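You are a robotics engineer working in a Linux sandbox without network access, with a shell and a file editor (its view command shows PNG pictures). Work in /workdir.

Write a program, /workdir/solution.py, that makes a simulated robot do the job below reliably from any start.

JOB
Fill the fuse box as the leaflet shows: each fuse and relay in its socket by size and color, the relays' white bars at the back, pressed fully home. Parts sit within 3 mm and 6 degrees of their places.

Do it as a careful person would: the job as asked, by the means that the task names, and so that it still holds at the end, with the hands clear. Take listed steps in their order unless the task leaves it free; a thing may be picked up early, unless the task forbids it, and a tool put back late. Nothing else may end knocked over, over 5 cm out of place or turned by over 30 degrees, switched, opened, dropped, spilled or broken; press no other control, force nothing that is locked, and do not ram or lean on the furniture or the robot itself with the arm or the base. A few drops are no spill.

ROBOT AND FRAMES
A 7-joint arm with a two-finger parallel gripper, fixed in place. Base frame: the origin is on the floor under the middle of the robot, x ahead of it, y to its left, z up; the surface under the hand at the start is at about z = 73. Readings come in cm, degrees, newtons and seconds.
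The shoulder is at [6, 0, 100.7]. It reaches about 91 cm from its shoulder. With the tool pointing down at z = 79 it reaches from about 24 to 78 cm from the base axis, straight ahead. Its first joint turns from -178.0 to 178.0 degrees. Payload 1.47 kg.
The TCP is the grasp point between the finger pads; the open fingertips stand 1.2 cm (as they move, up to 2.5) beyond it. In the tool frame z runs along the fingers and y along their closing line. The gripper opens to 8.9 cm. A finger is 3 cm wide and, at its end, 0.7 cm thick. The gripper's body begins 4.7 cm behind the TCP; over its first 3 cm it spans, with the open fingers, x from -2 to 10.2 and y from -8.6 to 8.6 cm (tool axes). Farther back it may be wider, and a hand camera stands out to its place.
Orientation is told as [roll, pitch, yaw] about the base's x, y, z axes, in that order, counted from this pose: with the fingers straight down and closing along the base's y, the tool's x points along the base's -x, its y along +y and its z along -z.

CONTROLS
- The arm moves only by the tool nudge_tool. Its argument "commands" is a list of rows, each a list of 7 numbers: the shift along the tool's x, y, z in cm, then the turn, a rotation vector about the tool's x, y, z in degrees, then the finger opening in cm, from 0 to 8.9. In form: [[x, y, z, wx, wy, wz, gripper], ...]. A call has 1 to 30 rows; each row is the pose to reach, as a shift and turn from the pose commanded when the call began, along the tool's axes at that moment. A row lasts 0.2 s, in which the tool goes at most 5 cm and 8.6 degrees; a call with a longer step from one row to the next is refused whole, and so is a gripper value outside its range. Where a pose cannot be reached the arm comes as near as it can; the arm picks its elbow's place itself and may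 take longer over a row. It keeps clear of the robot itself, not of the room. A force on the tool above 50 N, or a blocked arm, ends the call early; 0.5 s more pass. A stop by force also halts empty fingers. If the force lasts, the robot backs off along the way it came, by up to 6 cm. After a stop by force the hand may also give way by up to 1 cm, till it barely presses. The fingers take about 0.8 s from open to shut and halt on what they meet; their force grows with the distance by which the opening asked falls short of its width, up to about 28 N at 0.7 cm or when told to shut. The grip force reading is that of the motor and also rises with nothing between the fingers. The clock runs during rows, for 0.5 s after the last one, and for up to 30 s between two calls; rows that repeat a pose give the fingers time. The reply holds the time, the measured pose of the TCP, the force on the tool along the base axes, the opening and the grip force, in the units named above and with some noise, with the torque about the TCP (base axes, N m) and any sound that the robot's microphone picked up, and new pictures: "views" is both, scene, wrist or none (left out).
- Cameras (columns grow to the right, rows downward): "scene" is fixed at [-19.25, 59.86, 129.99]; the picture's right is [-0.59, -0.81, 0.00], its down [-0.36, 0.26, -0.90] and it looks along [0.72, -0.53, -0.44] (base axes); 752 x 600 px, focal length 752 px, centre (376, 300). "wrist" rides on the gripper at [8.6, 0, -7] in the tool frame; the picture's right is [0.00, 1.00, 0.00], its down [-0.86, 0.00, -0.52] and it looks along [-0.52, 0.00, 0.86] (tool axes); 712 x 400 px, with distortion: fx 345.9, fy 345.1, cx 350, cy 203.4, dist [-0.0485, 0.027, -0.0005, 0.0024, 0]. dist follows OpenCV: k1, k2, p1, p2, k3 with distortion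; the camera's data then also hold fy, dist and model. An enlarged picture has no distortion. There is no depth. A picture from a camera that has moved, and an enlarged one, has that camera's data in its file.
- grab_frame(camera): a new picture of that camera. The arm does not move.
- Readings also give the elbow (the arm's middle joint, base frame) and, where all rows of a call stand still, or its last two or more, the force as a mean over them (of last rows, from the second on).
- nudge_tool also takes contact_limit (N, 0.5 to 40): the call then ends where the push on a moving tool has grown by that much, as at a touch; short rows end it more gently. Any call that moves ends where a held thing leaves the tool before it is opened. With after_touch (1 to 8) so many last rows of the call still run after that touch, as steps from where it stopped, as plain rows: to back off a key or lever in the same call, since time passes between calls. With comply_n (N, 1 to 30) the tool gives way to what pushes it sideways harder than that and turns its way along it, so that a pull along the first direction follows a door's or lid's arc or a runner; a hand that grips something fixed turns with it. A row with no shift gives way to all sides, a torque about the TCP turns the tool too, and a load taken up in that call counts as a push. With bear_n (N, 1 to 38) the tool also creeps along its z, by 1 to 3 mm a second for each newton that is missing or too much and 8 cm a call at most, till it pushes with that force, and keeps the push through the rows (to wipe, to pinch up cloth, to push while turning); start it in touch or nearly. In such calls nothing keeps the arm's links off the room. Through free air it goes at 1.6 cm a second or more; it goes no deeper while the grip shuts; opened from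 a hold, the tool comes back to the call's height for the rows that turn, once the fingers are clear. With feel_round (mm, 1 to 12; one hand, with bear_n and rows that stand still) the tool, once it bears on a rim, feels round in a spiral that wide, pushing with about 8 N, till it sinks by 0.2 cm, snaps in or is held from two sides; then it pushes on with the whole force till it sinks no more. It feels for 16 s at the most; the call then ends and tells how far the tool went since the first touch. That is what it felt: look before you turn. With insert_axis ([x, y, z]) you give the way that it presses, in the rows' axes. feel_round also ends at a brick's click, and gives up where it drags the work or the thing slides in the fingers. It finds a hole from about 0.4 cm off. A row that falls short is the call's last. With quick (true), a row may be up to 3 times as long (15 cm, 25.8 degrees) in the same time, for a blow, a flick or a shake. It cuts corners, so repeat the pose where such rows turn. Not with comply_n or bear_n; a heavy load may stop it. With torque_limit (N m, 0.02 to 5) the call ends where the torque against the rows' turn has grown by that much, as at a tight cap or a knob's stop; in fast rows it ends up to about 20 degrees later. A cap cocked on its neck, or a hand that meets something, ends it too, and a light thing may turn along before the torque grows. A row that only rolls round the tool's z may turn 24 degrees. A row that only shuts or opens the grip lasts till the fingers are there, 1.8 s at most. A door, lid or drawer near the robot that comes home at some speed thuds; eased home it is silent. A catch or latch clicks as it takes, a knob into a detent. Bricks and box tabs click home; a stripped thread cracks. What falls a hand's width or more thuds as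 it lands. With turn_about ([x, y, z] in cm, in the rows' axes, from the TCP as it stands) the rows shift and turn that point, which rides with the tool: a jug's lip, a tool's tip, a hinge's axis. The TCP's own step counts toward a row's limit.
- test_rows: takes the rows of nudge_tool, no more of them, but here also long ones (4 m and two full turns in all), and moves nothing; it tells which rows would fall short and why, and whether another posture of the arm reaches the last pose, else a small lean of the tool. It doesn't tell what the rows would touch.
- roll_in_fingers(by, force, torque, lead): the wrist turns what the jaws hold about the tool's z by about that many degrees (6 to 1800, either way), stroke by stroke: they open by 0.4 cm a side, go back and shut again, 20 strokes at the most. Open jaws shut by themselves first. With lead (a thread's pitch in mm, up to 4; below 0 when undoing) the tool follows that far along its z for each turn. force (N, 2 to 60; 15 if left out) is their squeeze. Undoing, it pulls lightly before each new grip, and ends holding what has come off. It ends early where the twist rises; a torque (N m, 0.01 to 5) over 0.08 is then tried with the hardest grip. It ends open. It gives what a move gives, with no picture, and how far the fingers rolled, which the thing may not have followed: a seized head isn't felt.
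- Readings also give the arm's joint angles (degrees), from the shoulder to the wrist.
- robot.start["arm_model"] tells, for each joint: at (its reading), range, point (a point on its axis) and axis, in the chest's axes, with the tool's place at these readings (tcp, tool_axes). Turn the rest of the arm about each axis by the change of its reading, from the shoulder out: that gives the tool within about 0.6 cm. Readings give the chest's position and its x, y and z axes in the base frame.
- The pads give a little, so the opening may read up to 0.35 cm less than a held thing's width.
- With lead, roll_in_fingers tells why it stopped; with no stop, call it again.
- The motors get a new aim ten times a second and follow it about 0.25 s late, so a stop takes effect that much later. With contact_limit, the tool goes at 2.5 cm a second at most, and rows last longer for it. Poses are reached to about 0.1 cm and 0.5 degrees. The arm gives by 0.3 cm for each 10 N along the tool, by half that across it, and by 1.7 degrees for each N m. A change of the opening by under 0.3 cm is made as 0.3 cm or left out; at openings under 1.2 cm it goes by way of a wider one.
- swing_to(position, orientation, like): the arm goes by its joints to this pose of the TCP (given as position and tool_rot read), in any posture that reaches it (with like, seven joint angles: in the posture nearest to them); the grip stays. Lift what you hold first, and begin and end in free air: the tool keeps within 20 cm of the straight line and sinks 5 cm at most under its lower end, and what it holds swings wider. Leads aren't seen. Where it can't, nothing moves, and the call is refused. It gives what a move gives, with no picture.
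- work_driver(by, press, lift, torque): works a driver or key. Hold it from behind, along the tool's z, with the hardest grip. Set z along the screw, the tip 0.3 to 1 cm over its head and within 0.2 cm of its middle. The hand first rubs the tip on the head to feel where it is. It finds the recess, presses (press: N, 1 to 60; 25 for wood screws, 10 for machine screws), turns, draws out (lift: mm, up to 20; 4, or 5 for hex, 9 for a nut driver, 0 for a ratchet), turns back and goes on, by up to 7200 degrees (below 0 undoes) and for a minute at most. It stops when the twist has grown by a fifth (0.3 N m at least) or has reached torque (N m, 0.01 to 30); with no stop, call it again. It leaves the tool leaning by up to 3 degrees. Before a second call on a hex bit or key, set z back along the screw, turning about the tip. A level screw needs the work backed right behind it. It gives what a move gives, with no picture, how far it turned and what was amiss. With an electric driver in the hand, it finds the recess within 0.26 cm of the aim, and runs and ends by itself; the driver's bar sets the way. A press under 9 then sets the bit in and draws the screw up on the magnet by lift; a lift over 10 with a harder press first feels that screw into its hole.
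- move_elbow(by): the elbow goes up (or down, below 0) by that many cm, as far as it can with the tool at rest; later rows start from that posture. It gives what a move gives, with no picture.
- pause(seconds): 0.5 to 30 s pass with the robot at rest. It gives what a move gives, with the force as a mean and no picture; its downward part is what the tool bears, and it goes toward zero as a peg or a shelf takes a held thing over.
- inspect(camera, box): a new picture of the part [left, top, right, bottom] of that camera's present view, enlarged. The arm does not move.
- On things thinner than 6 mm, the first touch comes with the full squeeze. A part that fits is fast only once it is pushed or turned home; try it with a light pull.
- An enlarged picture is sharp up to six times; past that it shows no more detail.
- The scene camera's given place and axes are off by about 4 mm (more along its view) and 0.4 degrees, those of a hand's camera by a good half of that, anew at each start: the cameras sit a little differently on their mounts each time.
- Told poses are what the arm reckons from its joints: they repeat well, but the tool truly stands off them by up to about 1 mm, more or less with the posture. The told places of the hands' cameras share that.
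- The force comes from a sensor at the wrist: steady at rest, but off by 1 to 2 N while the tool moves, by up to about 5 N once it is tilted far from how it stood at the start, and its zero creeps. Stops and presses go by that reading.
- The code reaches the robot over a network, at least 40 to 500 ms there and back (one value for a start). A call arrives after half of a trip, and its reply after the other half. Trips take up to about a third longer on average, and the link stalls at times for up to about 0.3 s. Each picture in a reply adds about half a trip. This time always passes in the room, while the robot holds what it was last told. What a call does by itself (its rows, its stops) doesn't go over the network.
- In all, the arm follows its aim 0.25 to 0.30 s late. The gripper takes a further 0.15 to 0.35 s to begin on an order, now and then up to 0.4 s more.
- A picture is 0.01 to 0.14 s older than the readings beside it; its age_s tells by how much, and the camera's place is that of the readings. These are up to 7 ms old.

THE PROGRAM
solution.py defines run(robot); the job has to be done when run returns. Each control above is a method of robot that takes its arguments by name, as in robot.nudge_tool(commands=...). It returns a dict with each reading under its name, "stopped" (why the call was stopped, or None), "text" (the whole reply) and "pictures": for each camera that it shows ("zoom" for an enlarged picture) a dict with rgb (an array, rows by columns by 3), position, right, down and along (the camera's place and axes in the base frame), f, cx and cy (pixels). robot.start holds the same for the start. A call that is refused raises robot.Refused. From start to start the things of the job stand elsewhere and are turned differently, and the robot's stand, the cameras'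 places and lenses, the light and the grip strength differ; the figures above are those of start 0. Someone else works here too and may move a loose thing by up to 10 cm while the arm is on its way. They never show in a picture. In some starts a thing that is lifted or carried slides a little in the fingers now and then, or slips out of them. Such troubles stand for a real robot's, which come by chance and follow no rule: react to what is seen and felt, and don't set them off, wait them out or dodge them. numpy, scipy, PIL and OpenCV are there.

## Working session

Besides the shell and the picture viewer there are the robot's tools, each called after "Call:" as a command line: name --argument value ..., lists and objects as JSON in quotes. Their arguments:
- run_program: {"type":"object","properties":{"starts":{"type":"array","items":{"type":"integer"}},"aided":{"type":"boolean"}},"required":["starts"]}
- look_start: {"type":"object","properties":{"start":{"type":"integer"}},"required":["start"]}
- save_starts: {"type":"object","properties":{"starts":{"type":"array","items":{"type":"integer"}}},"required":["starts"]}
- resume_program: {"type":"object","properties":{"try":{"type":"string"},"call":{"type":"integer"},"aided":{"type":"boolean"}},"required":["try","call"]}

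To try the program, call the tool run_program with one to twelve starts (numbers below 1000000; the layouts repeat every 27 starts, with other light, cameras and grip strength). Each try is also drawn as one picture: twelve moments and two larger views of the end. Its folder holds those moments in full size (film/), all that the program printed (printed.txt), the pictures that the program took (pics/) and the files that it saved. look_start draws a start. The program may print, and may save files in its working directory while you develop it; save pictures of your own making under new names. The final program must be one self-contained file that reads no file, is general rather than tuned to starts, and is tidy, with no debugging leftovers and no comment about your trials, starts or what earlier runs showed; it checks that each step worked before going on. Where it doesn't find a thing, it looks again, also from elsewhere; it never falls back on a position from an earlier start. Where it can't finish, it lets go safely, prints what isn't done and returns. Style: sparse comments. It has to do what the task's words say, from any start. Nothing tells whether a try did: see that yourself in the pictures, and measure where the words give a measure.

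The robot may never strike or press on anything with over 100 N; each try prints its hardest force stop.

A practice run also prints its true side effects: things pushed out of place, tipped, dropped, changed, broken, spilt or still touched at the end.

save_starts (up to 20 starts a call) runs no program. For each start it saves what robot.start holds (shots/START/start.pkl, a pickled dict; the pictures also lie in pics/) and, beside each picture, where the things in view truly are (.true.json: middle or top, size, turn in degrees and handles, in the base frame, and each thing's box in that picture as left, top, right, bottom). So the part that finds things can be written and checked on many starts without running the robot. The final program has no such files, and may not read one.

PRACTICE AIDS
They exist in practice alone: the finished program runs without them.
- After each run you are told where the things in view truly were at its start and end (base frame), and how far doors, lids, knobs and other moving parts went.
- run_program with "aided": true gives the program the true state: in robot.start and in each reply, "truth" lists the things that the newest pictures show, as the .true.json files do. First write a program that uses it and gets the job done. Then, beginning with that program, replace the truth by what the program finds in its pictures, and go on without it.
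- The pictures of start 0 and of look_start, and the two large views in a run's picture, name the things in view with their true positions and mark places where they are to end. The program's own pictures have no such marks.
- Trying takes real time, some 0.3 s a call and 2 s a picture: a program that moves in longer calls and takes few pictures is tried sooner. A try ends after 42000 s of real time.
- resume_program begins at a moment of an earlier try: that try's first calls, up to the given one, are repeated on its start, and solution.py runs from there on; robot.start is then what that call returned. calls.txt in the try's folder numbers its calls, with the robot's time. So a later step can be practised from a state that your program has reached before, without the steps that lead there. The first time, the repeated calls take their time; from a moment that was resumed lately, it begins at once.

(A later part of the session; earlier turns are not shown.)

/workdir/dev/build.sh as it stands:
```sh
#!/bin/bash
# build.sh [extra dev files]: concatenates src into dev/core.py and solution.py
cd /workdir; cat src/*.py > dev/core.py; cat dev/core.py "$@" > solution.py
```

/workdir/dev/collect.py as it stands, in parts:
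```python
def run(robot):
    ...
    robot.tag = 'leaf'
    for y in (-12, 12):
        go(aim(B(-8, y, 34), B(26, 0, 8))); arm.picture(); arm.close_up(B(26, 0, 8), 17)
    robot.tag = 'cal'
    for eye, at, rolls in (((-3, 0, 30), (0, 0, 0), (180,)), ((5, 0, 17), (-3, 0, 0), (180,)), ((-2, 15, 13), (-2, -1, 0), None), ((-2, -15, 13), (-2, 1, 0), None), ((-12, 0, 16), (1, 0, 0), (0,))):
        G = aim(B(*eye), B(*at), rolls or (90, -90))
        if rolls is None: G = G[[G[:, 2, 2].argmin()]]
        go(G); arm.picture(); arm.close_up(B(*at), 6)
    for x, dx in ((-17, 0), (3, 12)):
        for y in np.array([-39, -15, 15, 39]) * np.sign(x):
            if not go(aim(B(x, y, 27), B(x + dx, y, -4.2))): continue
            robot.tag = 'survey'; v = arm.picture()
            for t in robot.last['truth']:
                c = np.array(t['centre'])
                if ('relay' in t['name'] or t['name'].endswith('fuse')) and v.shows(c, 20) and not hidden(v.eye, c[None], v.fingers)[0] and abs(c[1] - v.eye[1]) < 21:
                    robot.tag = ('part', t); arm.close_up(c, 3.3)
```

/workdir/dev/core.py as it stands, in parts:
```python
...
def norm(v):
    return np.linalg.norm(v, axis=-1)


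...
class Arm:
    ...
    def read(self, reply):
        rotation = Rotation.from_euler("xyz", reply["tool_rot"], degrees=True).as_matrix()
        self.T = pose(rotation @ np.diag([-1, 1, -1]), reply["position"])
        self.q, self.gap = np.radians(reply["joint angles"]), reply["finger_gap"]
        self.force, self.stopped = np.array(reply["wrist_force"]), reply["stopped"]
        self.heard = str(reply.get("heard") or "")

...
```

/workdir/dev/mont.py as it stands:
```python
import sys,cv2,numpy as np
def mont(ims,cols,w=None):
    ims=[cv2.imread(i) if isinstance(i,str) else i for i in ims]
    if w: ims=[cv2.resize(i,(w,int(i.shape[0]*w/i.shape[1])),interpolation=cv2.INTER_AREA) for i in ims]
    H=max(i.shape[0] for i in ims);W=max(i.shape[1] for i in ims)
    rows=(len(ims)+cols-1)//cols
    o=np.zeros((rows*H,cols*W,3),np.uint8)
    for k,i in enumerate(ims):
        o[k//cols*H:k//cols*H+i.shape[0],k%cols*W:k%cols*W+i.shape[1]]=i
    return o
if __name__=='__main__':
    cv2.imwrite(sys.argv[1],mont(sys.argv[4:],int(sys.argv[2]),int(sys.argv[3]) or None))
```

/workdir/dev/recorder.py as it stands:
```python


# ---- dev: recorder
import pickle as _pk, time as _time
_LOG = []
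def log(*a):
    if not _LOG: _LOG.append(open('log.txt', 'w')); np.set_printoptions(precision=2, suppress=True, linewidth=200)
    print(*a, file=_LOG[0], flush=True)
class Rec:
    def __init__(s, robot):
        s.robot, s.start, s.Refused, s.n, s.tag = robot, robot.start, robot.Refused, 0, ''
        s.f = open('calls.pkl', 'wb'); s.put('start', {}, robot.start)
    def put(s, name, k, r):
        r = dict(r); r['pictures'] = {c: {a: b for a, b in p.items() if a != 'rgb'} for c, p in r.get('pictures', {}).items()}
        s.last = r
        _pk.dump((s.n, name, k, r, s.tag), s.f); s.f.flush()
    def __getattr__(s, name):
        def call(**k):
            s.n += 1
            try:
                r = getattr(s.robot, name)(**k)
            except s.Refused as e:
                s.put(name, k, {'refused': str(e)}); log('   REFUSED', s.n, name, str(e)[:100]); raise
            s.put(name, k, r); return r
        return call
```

```bash
cd /workdir; cat > dev/load.py <<'E'
import sys,pickle,glob,time,os;sys.path.insert(0,'/workdir/dev')
import cv2,numpy as np
from mont import mont
np.set_printoptions(precision=2,suppress=True,linewidth=200)
def calls(d,rgb=True):
    out=[];f=open(d+'/calls.pkl','rb')
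    while True:
        try: out.append(pickle.load(f))
        except Exception: break
    P=sorted((p for p in glob.glob(d+'/pics/*.png') if '/000_' not in p),key=lambda p:(int(os.path.basename(p).split('_')[0]),p));i=0
    for n,name,k,r,tag in out[1:]:
        for c in sorted(r['pictures']):
            if i<len(P):
                r['pictures'][c]['file']=P[i]
                if rgb: r['pictures'][c]['rgb']=np.ascontiguousarray(cv2.imread(P[i])[...,::-1])
            i+=1
    return out
def save(ims,cols,w=None,name='a'): cv2.imwrite(f'/workdir/v/{name}.jpg',mont([np.ascontiguousarray(np.clip(i,0,255).astype('u1')[...,::-1]) for i in ims],cols,w),[1,92])
E
python3 - <<'E'
import sys;sys.path.insert(0,'dev')
from load import *
C=calls('runs/010_start18')
save([p['rgb'] for n,name,k,r,tag in C[1:] if tag in('first','survey') or (tag=='leaf' and name=='inspect') or (tag=='leaf' and n<10) for p in r['pictures'].values()],3,620)
T={}
for n,name,k,r,tag in C:
    for t in r.get('truth',[]): T[t['name'],tuple(t['centre'])]=t
for t in list(T.values())[16:]: print(t)
E
```

```text
(no output)
```

View /workdir/v/a.jpg

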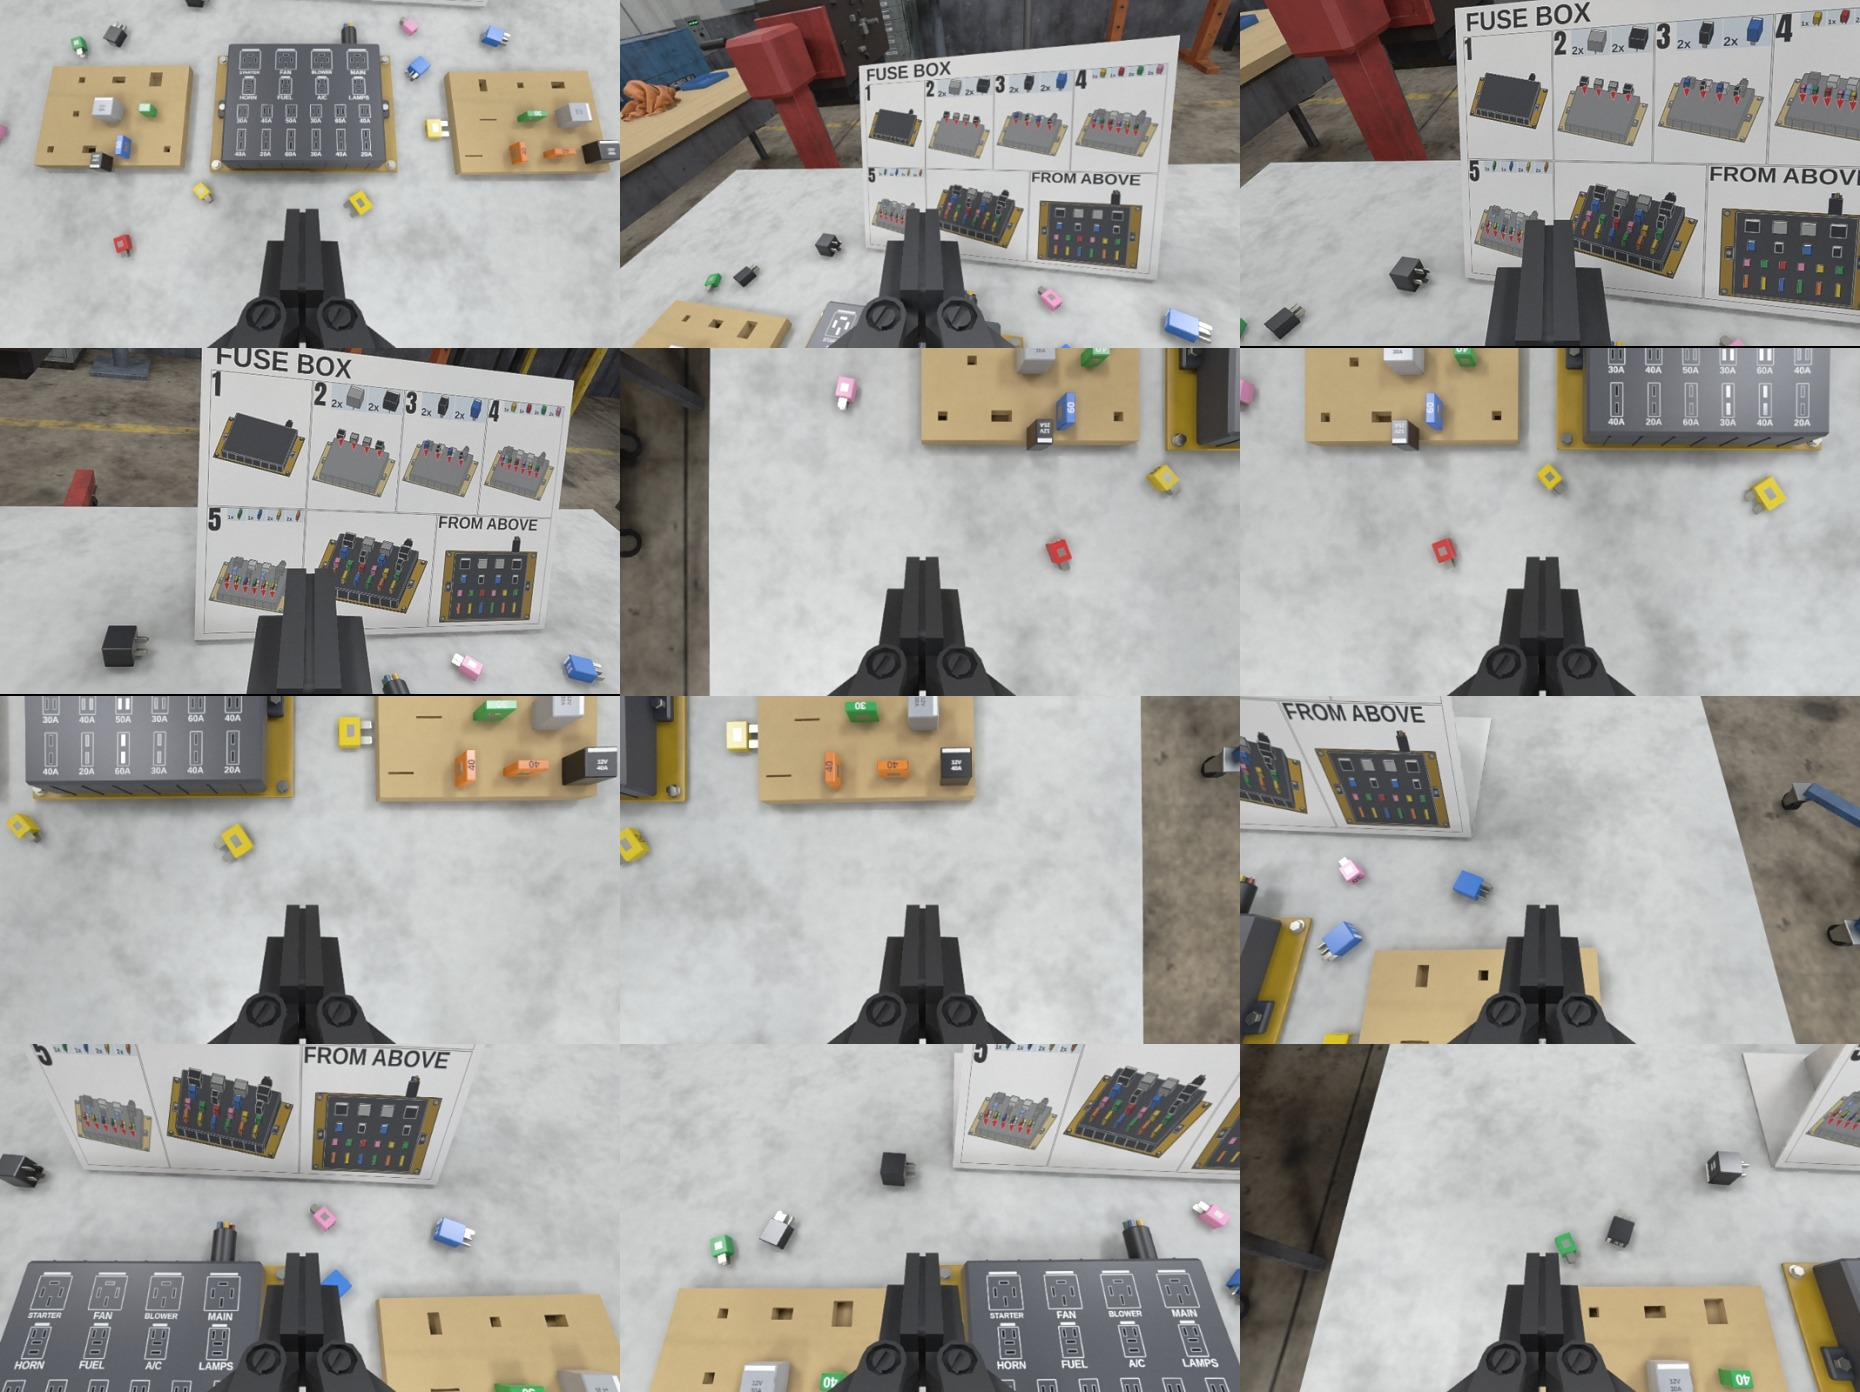

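```bash
cd /workdir; python3 - <<'E'
s=open('dev/collect.py').read()
s=s.replace("for x, dx in ((-17, 0), (3, 12)):","for x, dx, sg in ((-22, 0, 1), (-6, 0, -1), (6, 7, 1)):").replace("np.array([-39, -15, 15, 39]) * np.sign(x)","np.array([-39, -15, 15, 39]) * sg")
s=s.replace("and abs(c[1] - v.eye[1]) < 21","and norm(c[:2] - v.eye[:2]) < 25")
open('dev/collect.py','w').write(s)
E
dev/build.sh dev/recorder.py dev/collect.py
```

```text
(no output)
```

Call:
run_program --starts '[0,2,3,4,5,6,7,11,14,16,19,26]' --aided true

```text
start 0: the program ran to its end; ended at 86 s after 113 calls; force stops 0; side effects: none; picture: runs/011_start0/film.png
truly, at the start (base frame, cm): black large relay middle [48.9, -42.5, 74.4], turned 113.0 degrees; grey large relay middle [58.5, -34.3, 75.5], turned 90.0 degrees; grey large relay middle [58.5, 28.5, 75.5], turned 180.0 degrees; black large relay middle [64.1, 22.7, 75.5], turned 180.0 degrees; blue small relay middle [71.8, -21.5, 73.8], turned -83.0 degrees; black small relay middle [41.8, 31.8, 73.8], turned -17.0 degrees; blue small relay middle [79.3, -37.1, 73.8], turned 56.0 degrees; black small relay middle [64.1, 28.5, 75.5], turned 90.0 degrees; pink cartridge fuse middle [78.6, -25.1, 73.6], turned 94.0 degrees; green cartridge fuse middle [68.4, 40.5, 73.6], turned 155.0 degrees; red cartridge fuse middle [55.1, 45.6, 73.6], turned 69.0 degrees; pink cartridge fuse middle [63.6, 42.2, 73.6], turned 50.0 degrees; yellow cartridge fuse middle [39.0, 4.9, 73.6], turned 91.0 degrees; green cartridge fuse middle [62.6, 15.7, 73.6], turned -74.0 degrees; orange maxi fuse middle [48.3, -30.7, 73.4], turned 165.0 degrees; yellow maxi fuse middle [58.5, -22.7, 75.3], turned -90.0 degrees
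truly, at the end (base frame, cm): black large relay middle [48.9, -42.5, 74.4], turned 113.0 degrees; grey large relay middle [58.5, -34.3, 75.5], turned 90.0 degrees; grey large relay middle [58.5, 28.5, 75.5], turned 180.0 degrees; black large relay middle [64.1, 22.7, 75.5], turned 180.0 degrees; blue small relay middle [71.8, -21.5, 73.8], turned -83.0 degrees; black small relay middle [41.8, 31.8, 73.8], turned -17.0 degrees; blue small relay middle [79.3, -37.1, 73.8], turned 56.0 degrees; black small relay middle [64.1, 28.5, 75.5], turned 90.0 degrees; pink cartridge fuse middle [78.6, -25.1, 73.6], turned 94.0 degrees; green cartridge fuse middle [68.4, 40.5, 73.6], turned 155.0 degrees; red cartridge fuse middle [55.1, 45.6, 73.6], turned 69.0 degrees; pink cartridge fuse middle [63.6, 42.2, 73.6], turned 50.0 degrees; yellow cartridge fuse middle [39.0, 4.9, 73.6], turned 91.0 degrees; green cartridge fuse middle [62.6, 15.7, 73.6], turned -74.0 degrees; orange maxi fuse middle [48.3, -30.7, 73.4], turned 165.0 degrees; yellow maxi fuse middle [58.5, -22.7, 75.3], turned -90.0 degrees

start 2: the program ran to its end; ended at 91 s after 114 calls; force stops 0; side effects: none; picture: runs/011_start2/film.png
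truly, at the start (base frame, cm): black large relay middle [45.3, -40.8, 75.5], turned -179.0 degrees; grey large relay middle [50.8, -37.7, 75.5], turned 91.0 degrees; grey large relay middle [58.5, 28.5, 75.5], turned -180.0 degrees; black large relay middle [64.1, 22.7, 75.5], turned -180.0 degrees; blue small relay middle [79.1, -18.0, 73.8], turned 4.0 degrees; black small relay middle [41.3, 20.5, 73.8], turned 27.0 degrees; blue small relay middle [75.4, -25.2, 73.8], turned -149.0 degrees; black small relay middle [75.1, 33.3, 73.8], turned 162.0 degrees; pink cartridge fuse middle [63.6, -33.1, 73.6], turned 133.0 degrees; green cartridge fuse middle [55.3, 44.8, 73.6], turned -163.0 degrees; red cartridge fuse middle [44.1, 38.0, 73.6], turned 151.0 degrees; pink cartridge fuse middle [58.5, 34.3, 75.3], turned 90.0 degrees; yellow cartridge fuse middle [52.7, 14.1, 74.1], turned 12.0 degrees; green cartridge fuse middle [58.5, 22.7, 75.3], turned -90.0 degrees; orange maxi fuse middle [45.1, -35.0, 75.3], turned -89.0 degrees; yellow maxi fuse middle [59.9, -15.5, 73.7], turned -112.0 degrees
truly, at the end (base frame, cm): black large relay middle [45.3, -40.8, 75.5], turned -179.0 degrees; grey large relay middle [50.8, -37.7, 75.5], turned 91.0 degrees; grey large relay middle [58.5, 28.5, 75.5], turned -180.0 degrees; black large relay middle [64.1, 22.7, 75.5], turned -180.0 degrees; blue small relay middle [79.1, -18.0, 73.8], turned 4.0 degrees; black small relay middle [41.3, 20.5, 73.8], turned 27.0 degrees; blue small relay middle [75.4, -25.2, 73.8], turned -149.0 degrees; black small relay middle [75.1, 33.3, 73.8], turned 162.0 degrees; pink cartridge fuse middle [63.6, -33.1, 73.6], turned 133.0 degrees; green cartridge fuse middle [55.3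, 44.8, 73.6], turned -163.0 degrees; red cartridge fuse middle [44.1, 38.0, 73.6], turned 151.0 degrees; pink cartridge fuse middle [58.5, 34.3, 75.3], turned 90.0 degrees; yellow cartridge fuse middle [52.7, 14.1, 74.1], turned 12.0 degrees; green cartridge fuse middle [58.5, 22.7, 75.3], turned -90.0 degrees; orange maxi fuse middle [45.1, -35.0, 75.3], turned -89.0 degrees; yellow maxi fuse middle [59.9, -15.5, 73.7], turned -112.0 degrees

start 3: the program ran to its end; ended at 111 s after 112 calls; force stops 0; side effects: none; picture: runs/011_start3/film.png
truly, at the start (base frame, cm): black large relay middle [45.6, -41.0, 74.4], turned -175.0 degrees; grey large relay middle [54.2, -47.5, 74.4], turned -6.0 degrees; grey large relay middle [64.0, 22.1, 75.5], turned -179.0 degrees; black large relay middle [69.8, 16.5, 75.5], turned -179.0 degrees; blue small relay middle [69.1, -27.7, 75.5], turned 180.0 degrees; black small relay middle [48.1, 28.6, 73.8], turned 172.0 degrees; blue small relay middle [74.9, -50.4, 73.8], turned 43.0 degrees; black small relay middle [77.7, 24.7, 73.8], turned -115.0 degrees; pink cartridge fuse middle [74.8, -32.7, 73.6], turned -39.0 degrees; green cartridge fuse middle [67.0, 36.7, 73.6], turned 68.0 degrees; red cartridge fuse middle [47.2, 37.6, 73.6], turned -132.0 degrees; pink cartridge fuse middle [65.5, 45.3, 73.6], turned 103.0 degrees; yellow cartridge fuse middle [58.6, 13.3, 75.3], turned -89.0 degrees; green cartridge fuse middle [64.2, 16.3, 75.3], turned -89.0 degrees; orange maxi fuse middle [46.6, -29.4, 73.4], turned 40.0 degrees; yellow maxi fuse middle [63.5, -27.7, 75.3], turned -90.0 degrees
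truly, at the end (base frame, cm): black large relay middle [45.6, -41.0, 74.4], turned -175.0 degrees; grey large relay middle [54.2, -47.5, 74.4], turned -6.0 degrees; grey large relay middle [64.0, 22.1, 75.5], turned -179.0 degrees; black large relay middle [69.8, 16.5, 75.5], turned -179.0 degrees; blue small relay middle [69.1, -27.7, 75.5], turned 180.0 degrees; black small relay middle [48.1, 28.6, 73.8], turned 172.0 degrees; blue small relay middle [74.9, -50.4, 73.8], turned 43.0 degrees; black small relay middle [77.7, 24.7, 73.8], turned -115.0 degrees; pink cartridge fuse middle [74.8, -32.7, 73.6], turned -39.0 degrees; green cartridge fuse middle [67.0, 36.7, 73.6], turned 68.0 degrees; red cartridge fuse middle [47.2, 37.6, 73.6], turned -132.0 degrees; pink cartridge fuse middle [65.5, 45.3, 73.6], turned 103.0 degrees; yellow cartridge fuse middle [58.6, 13.3, 75.3], turned -89.0 degrees; green cartridge fuse middle [64.2, 16.3, 75.3], turned -89.0 degrees; orange maxi fuse middle [46.6, -29.4, 73.4], turned 40.0 degrees; yellow maxi fuse middle [63.5, -27.7, 75.3], turned -90.0 degrees

start 4: the program ran to its end; ended at 104 s after 116 calls; force stops 0; side effects: none; picture: runs/011_start4/film.png
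truly, at the start (base frame, cm): black large relay middle [41.5, -46.8, 74.4], turned 137.0 degrees; grey large relay middle [58.5, -34.3, 75.5], turned 90.0 degrees; grey large relay middle [58.5, 28.5, 75.5], turned 180.0 degrees; black large relay middle [68.0, 24.1, 74.4], turned -163.0 degrees; blue small relay middle [71.6, -25.1, 73.8], turned -171.0 degrees; black small relay middle [38.3, 16.5, 73.8], turned -142.0 degrees; blue small relay middle [72.6, -35.7, 73.8], turned 46.0 degrees; black small relay middle [73.8, 25.9, 73.8], turned 115.0 degrees; pink cartridge fuse middle [64.1, -28.5, 75.3], turned 180.0 degrees; green cartridge fuse middle [64.1, 34.3, 75.3], turned 90.0 degrees; red cartridge fuse middle [52.9, 37.2, 75.3], turned -90.0 degrees; pink cartridge fuse middle [58.5, 34.3, 75.3], turned 90.0 degrees; yellow cartridge fuse middle [39.8, 10.3, 73.6], turned -97.0 degrees; green cartridge fuse middle [57.6, 14.1, 74.1], turned 175.0 degrees; orange maxi fuse middle [43.5, -27.0, 73.4], turned 169.0 degrees; yellow maxi fuse middle [58.5, -22.7, 75.3], turned -90.0 degrees
truly, at the end (base frame, cm): black large relay middle [41.5, -46.8, 74.4], turned 137.0 degrees; grey large relay middle [58.5, -34.3, 75.5], turned 90.0 degrees; grey large relay middle [58.5, 28.5, 75.5], turned 180.0 degrees; black large relay middle [68.0, 24.1, 74.4], turned -163.0 degrees; blue small relay middle [71.6, -25.1, 73.8], turned -171.0 degrees; black small relay middle [38.3, 16.5, 73.8], turned -142.0 degrees; blue small relay middle [72.6, -35.7, 73.8], turned 46.0 degrees; black small relay middle [73.8, 25.9, 73.8], turned 115.0 degrees; pink cartridge fuse middle [64.1, -28.5, 75.3], turned 180.0 degrees; green cartridge fuse middle [64.1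, 34.3, 75.3], turned 90.0 degrees; red cartridge fuse middle [52.9, 37.2, 75.3], turned -90.0 degrees; pink cartridge fuse middle [58.5, 34.3, 75.3], turned 90.0 degrees; yellow cartridge fuse middle [39.8, 10.3, 73.6], turned -97.0 degrees; green cartridge fuse middle [57.6, 14.1, 74.1], turned 175.0 degrees; orange maxi fuse middle [43.5, -27.0, 73.4], turned 169.0 degrees; yellow maxi fuse middle [58.5, -22.7, 75.3], turned -90.0 degrees

start 5: the program ran to its end; ended at 88 s after 121 calls; force stops 0; side effects: none; picture: runs/011_start5/film.png
truly, at the start (base frame, cm): black large relay middle [58.9, -49.2, 74.4], turned -134.0 degrees; grey large relay middle [63.5, -39.3, 75.5], turned 90.0 degrees; grey large relay middle [63.5, 23.5, 75.5], turned 180.0 degrees; black large relay middle [75.0, 17.9, 74.4], turned -87.0 degrees; blue small relay middle [73.5, -30.6, 73.8], turned 151.0 degrees; black small relay middle [57.9, 26.4, 75.5], turned 90.0 degrees; blue small relay middle [77.1, -37.3, 73.8], turned 151.0 degrees; black small relay middle [83.7, 18.0, 73.8], turned -86.0 degrees; pink cartridge fuse middle [69.1, -33.5, 75.3], turned 180.0 degrees; green cartridge fuse middle [83.7, 38.6, 73.6], turned -102.0 degrees; red cartridge fuse middle [44.3, 17.2, 73.6], turned 68.0 degrees; pink cartridge fuse middle [67.5, 42.9, 73.6], turned -33.0 degrees; yellow cartridge fuse middle [49.3, 7.7, 73.6], turned -123.0 degrees; green cartridge fuse middle [63.5, 17.7, 75.3], turned -90.0 degrees; orange maxi fuse middle [38.2, -27.3, 73.4], turned -63.0 degrees; yellow maxi fuse middle [59.9, -19.3, 73.8], turned -82.0 degrees
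truly, at the end (base frame, cm): black large relay middle [58.9, -49.2, 74.4], turned -134.0 degrees; grey large relay middle [63.5, -39.3, 75.5], turned 90.0 degrees; grey large relay middle [63.5, 23.5, 75.5], turned 180.0 degrees; black large relay middle [75.0, 17.9, 74.4], turned -87.0 degrees; blue small relay middle [73.5, -30.6, 73.8], turned 151.0 degrees; black small relay middle [57.9, 26.4, 75.5], turned 90.0 degrees; blue small relay middle [77.1, -37.3, 73.8], turned 151.0 degrees; black small relay middle [83.7, 18.0, 73.8], turned -86.0 degrees; pink cartridge fuse middle [69.1, -33.5, 75.3], turned 180.0 degrees; green cartridge fuse middle [83.7, 38.6, 73.6], turned -102.0 degrees; red cartridge fuse middle [44.3, 17.2, 73.6], turned 68.0 degrees; pink cartridge fuse middle [67.5, 42.9, 73.6], turned -33.0 degrees; yellow cartridge fuse middle [49.3, 7.7, 73.6], turned -123.0 degrees; green cartridge fuse middle [63.5, 17.7, 75.3], turned -90.0 degrees; orange maxi fuse middle [38.2, -27.3, 73.4], turned -63.0 degrees; yellow maxi fuse middle [59.9, -19.3, 73.8], turned -82.0 degrees

start 6: the program ran to its end; ended at 101 s after 115 calls; force stops 0; side effects: none; picture: runs/011_start6/film.png
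truly, at the start (base frame, cm): black large relay middle [44.9, -38.6, 74.4], turned 51.0 degrees; grey large relay middle [54.3, -39.3, 74.4], turned 171.0 degrees; grey large relay middle [58.5, 33.5, 75.5], turned 180.0 degrees; black large relay middle [64.1, 27.7, 75.5], turned 180.0 degrees; blue small relay middle [77.5, -19.4, 73.8], turned 126.0 degrees; black small relay middle [40.0, 20.7, 73.8], turned -66.0 degrees; blue small relay middle [72.4, -36.1, 73.8], turned -139.0 degrees; black small relay middle [64.1, 33.5, 75.5], turned 90.0 degrees; pink cartridge fuse middle [64.0, -29.5, 75.3], turned 4.0 degrees; green cartridge fuse middle [70.6, 43.8, 73.6], turned 146.0 degrees; red cartridge fuse middle [45.9, 36.0, 73.6], turned -50.0 degrees; pink cartridge fuse middle [58.5, 39.3, 75.3], turned 90.0 degrees; yellow cartridge fuse middle [55.4, 17.6, 74.1], turned -97.0 degrees; green cartridge fuse middle [58.8, 21.3, 73.6], turned -105.0 degrees; orange maxi fuse middle [44.6, -30.6, 73.4], turned -40.0 degrees; yellow maxi fuse middle [59.6, -10.8, 73.4], turned 73.0 degrees
truly, at the end (base frame, cm): black large relay middle [44.9, -38.6, 74.4], turned 51.0 degrees; grey large relay middle [54.3, -39.3, 74.4], turned 171.0 degrees; grey large relay middle [58.5, 33.5, 75.5], turned 180.0 degrees; black large relay middle [64.1, 27.7, 75.5], turned 180.0 degrees; black small relay middle [40.0, 20.7, 73.8], turned -66.0 degrees; black small relay middle [64.1, 33.5, 75.5], turned 90.0 degrees; pink cartridge fuse middle [64.0, -29.5, 75.3], turned 4.0 degrees; green cartridge fuse middle [70.6, 43.8, 73.6], turned 146.0 degrees; red cartridge fuse middle [45.9, 36.0, 73.6], turned -50.0 degrees; pink cartridge fuse middle [58.5, 39.3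, 75.3], turned 90.0 degrees; yellow cartridge fuse middle [55.4, 17.6, 74.1], turned -97.0 degrees; green cartridge fuse middle [58.8, 21.3, 73.6], turned -105.0 degrees; orange maxi fuse middle [44.6, -30.6, 73.4], turned -40.0 degrees; blue maxi fuse middle [40.8, 29.3, 73.4], turned -143.0 degrees; green maxi fuse middle [58.5, -23.5, 75.3], turned -90.0 degrees; orange maxi fuse middle [46.7, -19.8, 73.4], turned -170.0 degrees

start 7: the program ran to its end; ended at 88 s after 113 calls; force stops 0; side effects: none; picture: runs/011_start7/film.png
truly, at the start (base frame, cm): black large relay middle [52.0, -32.2, 74.4], turned -118.0 degrees; grey large relay middle [72.3, -42.4, 74.4], turned 26.0 degrees; grey large relay middle [63.5, 28.5, 75.5], turned 180.0 degrees; black large relay middle [78.7, 17.7, 74.4], turned 40.0 degrees; blue small relay middle [79.4, -16.5, 73.8], turned -179.0 degrees; black small relay middle [45.3, 39.8, 73.8], turned 85.0 degrees; blue small relay middle [80.9, -32.9, 73.8], turned 137.0 degrees; black small relay middle [69.1, 28.5, 75.5], turned 90.0 degrees; pink cartridge fuse middle [84.9, -27.7, 73.6], turned -83.0 degrees; green cartridge fuse middle [77.7, 33.6, 73.6], turned 72.0 degrees; red cartridge fuse middle [72.0, 45.3, 73.6], turned -58.0 degrees; pink cartridge fuse middle [63.5, 34.3, 75.3], turned 90.0 degrees; yellow cartridge fuse middle [48.9, 7.4, 73.6], turned -21.0 degrees; green cartridge fuse middle [63.5, 22.7, 75.3], turned -90.0 degrees; orange maxi fuse middle [56.7, -29.8, 75.3], turned -86.0 degrees; yellow maxi fuse middle [61.6, -20.7, 75.3], turned -86.0 degrees
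truly, at the end (base frame, cm): black large relay middle [52.0, -32.2, 74.4], turned -118.0 degrees; grey large relay middle [72.3, -42.4, 74.4], turned 26.0 degrees; grey large relay middle [63.5, 28.5, 75.5], turned 180.0 degrees; black large relay middle [78.7, 17.7, 74.4], turned 40.0 degrees; blue small relay middle [79.4, -16.5, 73.8], turned -179.0 degrees; black small relay middle [45.3, 39.8, 73.8], turned 85.0 degrees; blue small relay middle [80.9, -32.9, 73.8], turned 137.0 degrees; black small relay middle [69.1, 28.5, 75.5], turned 90.0 degrees; pink cartridge fuse middle [84.9, -27.7, 73.6], turned -83.0 degrees; green cartridge fuse middle [77.7, 33.6, 73.6], turned 72.0 degrees; red cartridge fuse middle [72.0, 45.3, 73.6], turned -58.0 degrees; pink cartridge fuse middle [63.5, 34.3, 75.3], turned 90.0 degrees; yellow cartridge fuse middle [48.9, 7.4, 73.6], turned -21.0 degrees; green cartridge fuse middle [63.5, 22.7, 75.3], turned -90.0 degrees; orange maxi fuse middle [56.7, -29.8, 75.3], turned -86.0 degrees; yellow maxi fuse middle [61.6, -20.7, 75.3], turned -86.0 degrees

start 11: the program ran to its end; ended at 123 s after 116 calls; force stops 0; side effects: none; picture: runs/011_start11/film.png
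truly, at the start (base frame, cm): black large relay middle [43.4, -24.7, 74.4], turned 111.0 degrees; grey large relay middle [63.5, -34.3, 75.5], turned 90.0 degrees; grey large relay middle [55.9, 29.2, 75.5], turned -176.0 degrees; black large relay middle [68.6, 13.5, 74.9], turned 92.0 degrees; blue small relay middle [85.0, -18.7, 73.8], turned -80.0 degrees; black small relay middle [50.1, 31.7, 75.5], turned 94.0 degrees; blue small relay middle [85.3, -24.7, 73.8], turned -161.0 degrees; black small relay middle [72.1, 20.5, 73.8], turned -127.0 degrees; pink cartridge fuse middle [79.2, -21.7, 73.6], turned 177.0 degrees; green cartridge fuse middle [75.0, 31.9, 73.6], turned 137.0 degrees; red cartridge fuse middle [51.1, 41.0, 73.6], turned 77.0 degrees; pink cartridge fuse middle [55.4, 35.0, 75.3], turned 94.0 degrees; yellow cartridge fuse middle [61.6, 13.3, 74.1], turned -73.0 degrees; green cartridge fuse middle [56.3, 23.4, 75.3], turned -86.0 degrees; orange maxi fuse middle [57.9, -31.4, 75.3], turned -90.0 degrees; yellow maxi fuse middle [65.7, -15.1, 73.7], turned -72.0 degrees
truly, at the end (base frame, cm): black large relay middle [43.4, -24.7, 74.4], turned 111.0 degrees; grey large relay middle [63.5, -34.3, 75.5], turned 90.0 degrees; grey large relay middle [55.9, 29.2, 75.5], turned -176.0 degrees; black large relay middle [68.6, 13.5, 74.9], turned 92.0 degrees; blue small relay middle [85.0, -18.7, 73.8], turned -80.0 degrees; black small relay middle [50.1, 31.7, 75.5], turned 94.0 degrees; blue small relay middle [85.3, -24.7, 73.8], turned -161.0 degrees; black small relay middle [72.1, 20.5, 73.8], turned -127.0 degrees; pink cartridge fuse middle [79.2, -21.7, 73.6], turned 177.0 degrees; green cartridge fuse middle [75.0, 31.9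, 73.6], turned 137.0 degrees; red cartridge fuse middle [51.1, 41.0, 73.6], turned 77.0 degrees; pink cartridge fuse middle [55.4, 35.0, 75.3], turned 94.0 degrees; yellow cartridge fuse middle [61.6, 13.3, 74.1], turned -73.0 degrees; green cartridge fuse middle [56.3, 23.4, 75.3], turned -86.0 degrees; orange maxi fuse middle [57.9, -31.4, 75.3], turned -90.0 degrees; blue maxi fuse middle [50.5, 25.9, 75.3], turned -176.0 degrees

start 14: the program ran to its end; ended at 102 s after 112 calls; force stops 0; side effects: none; picture: runs/011_start14/film.png
truly, at the start (base frame, cm): black large relay middle [62.9, -47.2, 75.5], turned 180.0 degrees; grey large relay middle [68.5, -44.3, 75.5], turned 90.0 degrees; grey large relay middle [68.5, 18.5, 75.5], turned 180.0 degrees; black large relay middle [74.1, 12.7, 75.5], turned 180.0 degrees; blue small relay middle [80.0, -25.2, 73.8], turned 91.0 degrees; black small relay middle [51.6, 13.9, 73.8], turned -9.0 degrees; blue small relay middle [80.1, -41.5, 73.8], turned 132.0 degrees; black small relay middle [80.8, 21.0, 73.8], turned 5.0 degrees; pink cartridge fuse middle [74.1, -38.5, 75.3], turned 180.0 degrees; green cartridge fuse middle [80.3, 29.1, 73.6], turned -13.0 degrees; red cartridge fuse middle [58.9, 35.7, 73.6], turned 53.0 degrees; pink cartridge fuse middle [71.0, 32.9, 73.6], turned -145.0 degrees; yellow cartridge fuse middle [46.8, -2.1, 73.6], turned -17.0 degrees; green cartridge fuse middle [68.5, 12.7, 75.3], turned -90.0 degrees; orange maxi fuse middle [62.9, -41.4, 75.3], turned -90.0 degrees; yellow maxi fuse middle [65.5, -22.9, 73.9], turned 90.0 degrees
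truly, at the end (base frame, cm): black large relay middle [62.9, -47.2, 75.5], turned 180.0 degrees; grey large relay middle [68.5, -44.3, 75.5], turned 90.0 degrees; grey large relay middle [68.5, 18.5, 75.5], turned 180.0 degrees; black large relay middle [74.1, 12.7, 75.5], turned 180.0 degrees; blue small relay middle [80.0, -25.2, 73.8], turned 91.0 degrees; black small relay middle [51.6, 13.9, 73.8], turned -9.0 degrees; blue small relay middle [80.1, -41.5, 73.8], turned 132.0 degrees; black small relay middle [80.8, 21.0, 73.8], turned 5.0 degrees; pink cartridge fuse middle [74.1, -38.5, 75.3], turned 180.0 degrees; green cartridge fuse middle [80.3, 29.1, 73.6], turned -13.0 degrees; red cartridge fuse middle [58.9, 35.7, 73.6], turned 53.0 degrees; pink cartridge fuse middle [71.0, 32.9, 73.6], turned -145.0 degrees; yellow cartridge fuse middle [46.8, -2.1, 73.6], turned -17.0 degrees; green cartridge fuse middle [68.5, 12.7, 75.3], turned -90.0 degrees; orange maxi fuse middle [62.9, -41.4, 75.3], turned -90.0 degrees; yellow maxi fuse middle [65.5, -22.9, 73.9], turned 90.0 degrees

start 16: the program ran to its end; ended at 120 s after 111 calls; force stops 0; side effects: none; picture: runs/011_start16/film.png
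truly, at the start (base frame, cm): black large relay middle [45.3, -22.4, 74.4], turned 86.0 degrees; grey large relay middle [72.0, -32.7, 74.4], turned -175.0 degrees; grey large relay middle [63.5, 38.5, 75.5], turned 180.0 degrees; black large relay middle [79.7, 36.8, 74.4], turned -5.0 degrees; blue small relay middle [77.0, -11.4, 73.8], turned 87.0 degrees; black small relay middle [40.7, 35.8, 73.8], turned 130.0 degrees; blue small relay middle [75.6, -24.2, 73.8], turned 89.0 degrees; black small relay middle [69.1, 38.5, 75.5], turned 90.0 degrees; pink cartridge fuse middle [76.2, -18.2, 73.6], turned -129.0 degrees; green cartridge fuse middle [77.2, 48.4, 73.6], turned -177.0 degrees; red cartridge fuse middle [42.8, 49.7, 73.6], turned -13.0 degrees; pink cartridge fuse middle [71.2, 53.2, 73.6], turned -95.0 degrees; yellow cartridge fuse middle [51.4, 25.7, 73.6], turned -109.0 degrees; green cartridge fuse middle [63.5, 32.7, 75.3], turned -90.0 degrees; orange maxi fuse middle [57.9, -21.4, 75.3], turned -90.0 degrees; yellow maxi fuse middle [63.5, -12.7, 75.3], turned -90.0 degrees
truly, at the end (base frame, cm): black large relay middle [45.3, -22.4, 74.4], turned 86.0 degrees; grey large relay middle [72.0, -32.7, 74.4], turned -175.0 degrees; grey large relay middle [63.5, 38.5, 75.5], turned 180.0 degrees; black large relay middle [79.7, 36.8, 74.4], turned -5.0 degrees; blue small relay middle [77.0, -11.4, 73.8], turned 87.0 degrees; blue small relay middle [75.6, -24.2, 73.8], turned 89.0 degrees; black small relay middle [69.1, 38.5, 75.5], turned 90.0 degrees; pink cartridge fuse middle [76.2, -18.2, 73.6], turned -129.0 degrees; green cartridge fuse middle [77.2, 48.4, 73.6], turned -177.0 degrees; pink cartridge fuse middle [71.2,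 53.2, 73.6], turned -95.0 degrees; yellow cartridge fuse middle [51.4, 25.7, 73.6], turned -109.0 degrees; green cartridge fuse middle [63.5, 32.7, 75.3], turned -90.0 degrees; orange maxi fuse middle [57.9, -21.4, 75.3], turned -90.0 degrees; yellow maxi fuse middle [63.5, -12.7, 75.3], turned -90.0 degrees; blue maxi fuse middle [42.6, 24.9, 73.4], turned 133.0 degrees; green maxi fuse middle [63.5, -18.5, 75.3], turned -90.0 degrees

start 19: the program ran to its end; ended at 100 s after 118 calls; force stops 0; side effects: none; picture: runs/011_start19/film.png
truly, at the start (base frame, cm): black large relay middle [64.9, -51.0, 74.4], turned 12.0 degrees; grey large relay middle [58.5, -34.3, 75.5], turned 90.0 degrees; grey large relay middle [58.5, 28.5, 75.5], turned 180.0 degrees; black large relay middle [67.7, 14.8, 74.8], turned 90.0 degrees; blue small relay middle [72.4, -16.0, 73.8], turned -160.0 degrees; black small relay middle [52.9, 31.4, 75.5], turned 90.0 degrees; blue small relay middle [78.8, -37.5, 73.8], turned -167.0 degrees; black small relay middle [79.2, 18.1, 73.8], turned 180.0 degrees; pink cartridge fuse middle [64.1, -28.5, 75.3], turned 180.0 degrees; green cartridge fuse middle [78.1, 29.5, 73.6], turned 173.0 degrees; red cartridge fuse middle [44.7, 33.4, 73.6], turned 47.0 degrees; pink cartridge fuse middle [58.5, 34.3, 75.3], turned 90.0 degrees; yellow cartridge fuse middle [43.1, 4.2, 73.6], turned -14.0 degrees; green cartridge fuse middle [58.2, 15.5, 73.6], turned 45.0 degrees; orange maxi fuse middle [51.9, -41.5, 73.4], turned -105.0 degrees; yellow maxi fuse middle [58.5, -22.7, 75.3], turned -90.0 degrees
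truly, at the end (base frame, cm): black large relay middle [64.9, -51.0, 74.4], turned 12.0 degrees; grey large relay middle [58.5, -34.3, 75.5], turned 90.0 degrees; grey large relay middle [58.5, 28.5, 75.5], turned 180.0 degrees; black large relay middle [67.7, 14.8, 74.8], turned 90.0 degrees; black small relay middle [52.9, 31.4, 75.5], turned 90.0 degrees; blue small relay middle [78.8, -37.5, 73.8], turned -167.0 degrees; black small relay middle [79.2, 18.1, 73.8], turned 180.0 degrees; pink cartridge fuse middle [64.1, -28.5, 75.3], turned 180.0 degrees; green cartridge fuse middle [78.1, 29.5, 73.6], turned 173.0 degrees; red cartridge fuse middle [44.7, 33.4, 73.6], turned 47.0 degrees; pink cartridge fuse middle [58.5, 34.3, 75.3], turned 90.0 degrees; yellow cartridge fuse middle [43.1, 4.2, 73.6], turned -14.0 degrees; green cartridge fuse middle [58.2, 15.5, 73.6], turned 45.0 degrees; orange maxi fuse middle [51.9, -41.5, 73.4], turned -105.0 degrees; yellow maxi fuse middle [58.5, -22.7, 75.3], turned -90.0 degrees; blue maxi fuse middle [39.5, 19.8, 73.4], turned 72.0 degrees

start 26: the program ran to its end; ended at 101 s after 111 calls; force stops 0; side effects: none; picture: runs/011_start26/film.png
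truly, at the start (base frame, cm): black large relay middle [41.0, -35.6, 74.4], turned -70.0 degrees; grey large relay middle [63.1, -54.3, 74.4], turned -170.0 degrees; grey large relay middle [58.5, 23.5, 75.5], turned 180.0 degrees; black large relay middle [61.1, 9.2, 74.9], turned 84.0 degrees; blue small relay middle [79.9, -31.8, 73.8], turned -85.0 degrees; black small relay middle [52.9, 26.4, 75.5], turned 90.0 degrees; blue small relay middle [71.0, -47.9, 73.8], turned 179.0 degrees; black small relay middle [70.1, 20.2, 73.8], turned 152.0 degrees; pink cartridge fuse middle [74.4, -36.0, 73.6], turned 93.0 degrees; green cartridge fuse middle [75.1, 27.6, 73.6], turned -162.0 degrees; red cartridge fuse middle [35.8, 20.0, 73.6], turned 53.0 degrees; pink cartridge fuse middle [58.5, 29.3, 75.3], turned 90.0 degrees; yellow cartridge fuse middle [41.9, 0.8, 73.6], turned 113.0 degrees; green cartridge fuse middle [52.0, 10.6, 73.6], turned -141.0 degrees; orange maxi fuse middle [46.4, -34.1, 73.4], turned -22.0 degrees; yellow maxi fuse middle [58.5, -27.7, 75.3], turned -90.0 degrees
truly, at the end (base frame, cm): black large relay middle [41.0, -35.6, 74.4], turned -70.0 degrees; grey large relay middle [63.1, -54.3, 74.4], turned -170.0 degrees; grey large relay middle [58.5, 23.5, 75.5], turned 180.0 degrees; black large relay middle [61.1, 9.2, 74.9], turned 84.0 degrees; blue small relay middle [79.9, -31.8, 73.8], turned -85.0 degrees; black small relay middle [52.9, 26.4, 75.5], turned 90.0 degrees; blue small relay middle [71.0, -47.9, 73.8], turned 179.0 degrees; black small relay middle [70.1, 20.2, 73.8], turned 152.0 degrees; pink cartridge fuse middle [74.4, -36.0, 73.6], turned 93.0 degrees; green cartridge fuse middle [75.1, 27.6,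 73.6], turned -162.0 degrees; red cartridge fuse middle [35.8, 20.0, 73.6], turned 53.0 degrees; pink cartridge fuse middle [58.5, 29.3, 75.3], turned 90.0 degrees; yellow cartridge fuse middle [41.9, 0.8, 73.6], turned 113.0 degrees; green cartridge fuse middle [52.0, 10.6, 73.6], turned -141.0 degrees; orange maxi fuse middle [46.4, -34.1, 73.4], turned -22.0 degrees; yellow maxi fuse middle [58.5, -27.7, 75.3], turned -90.0 degrees
```

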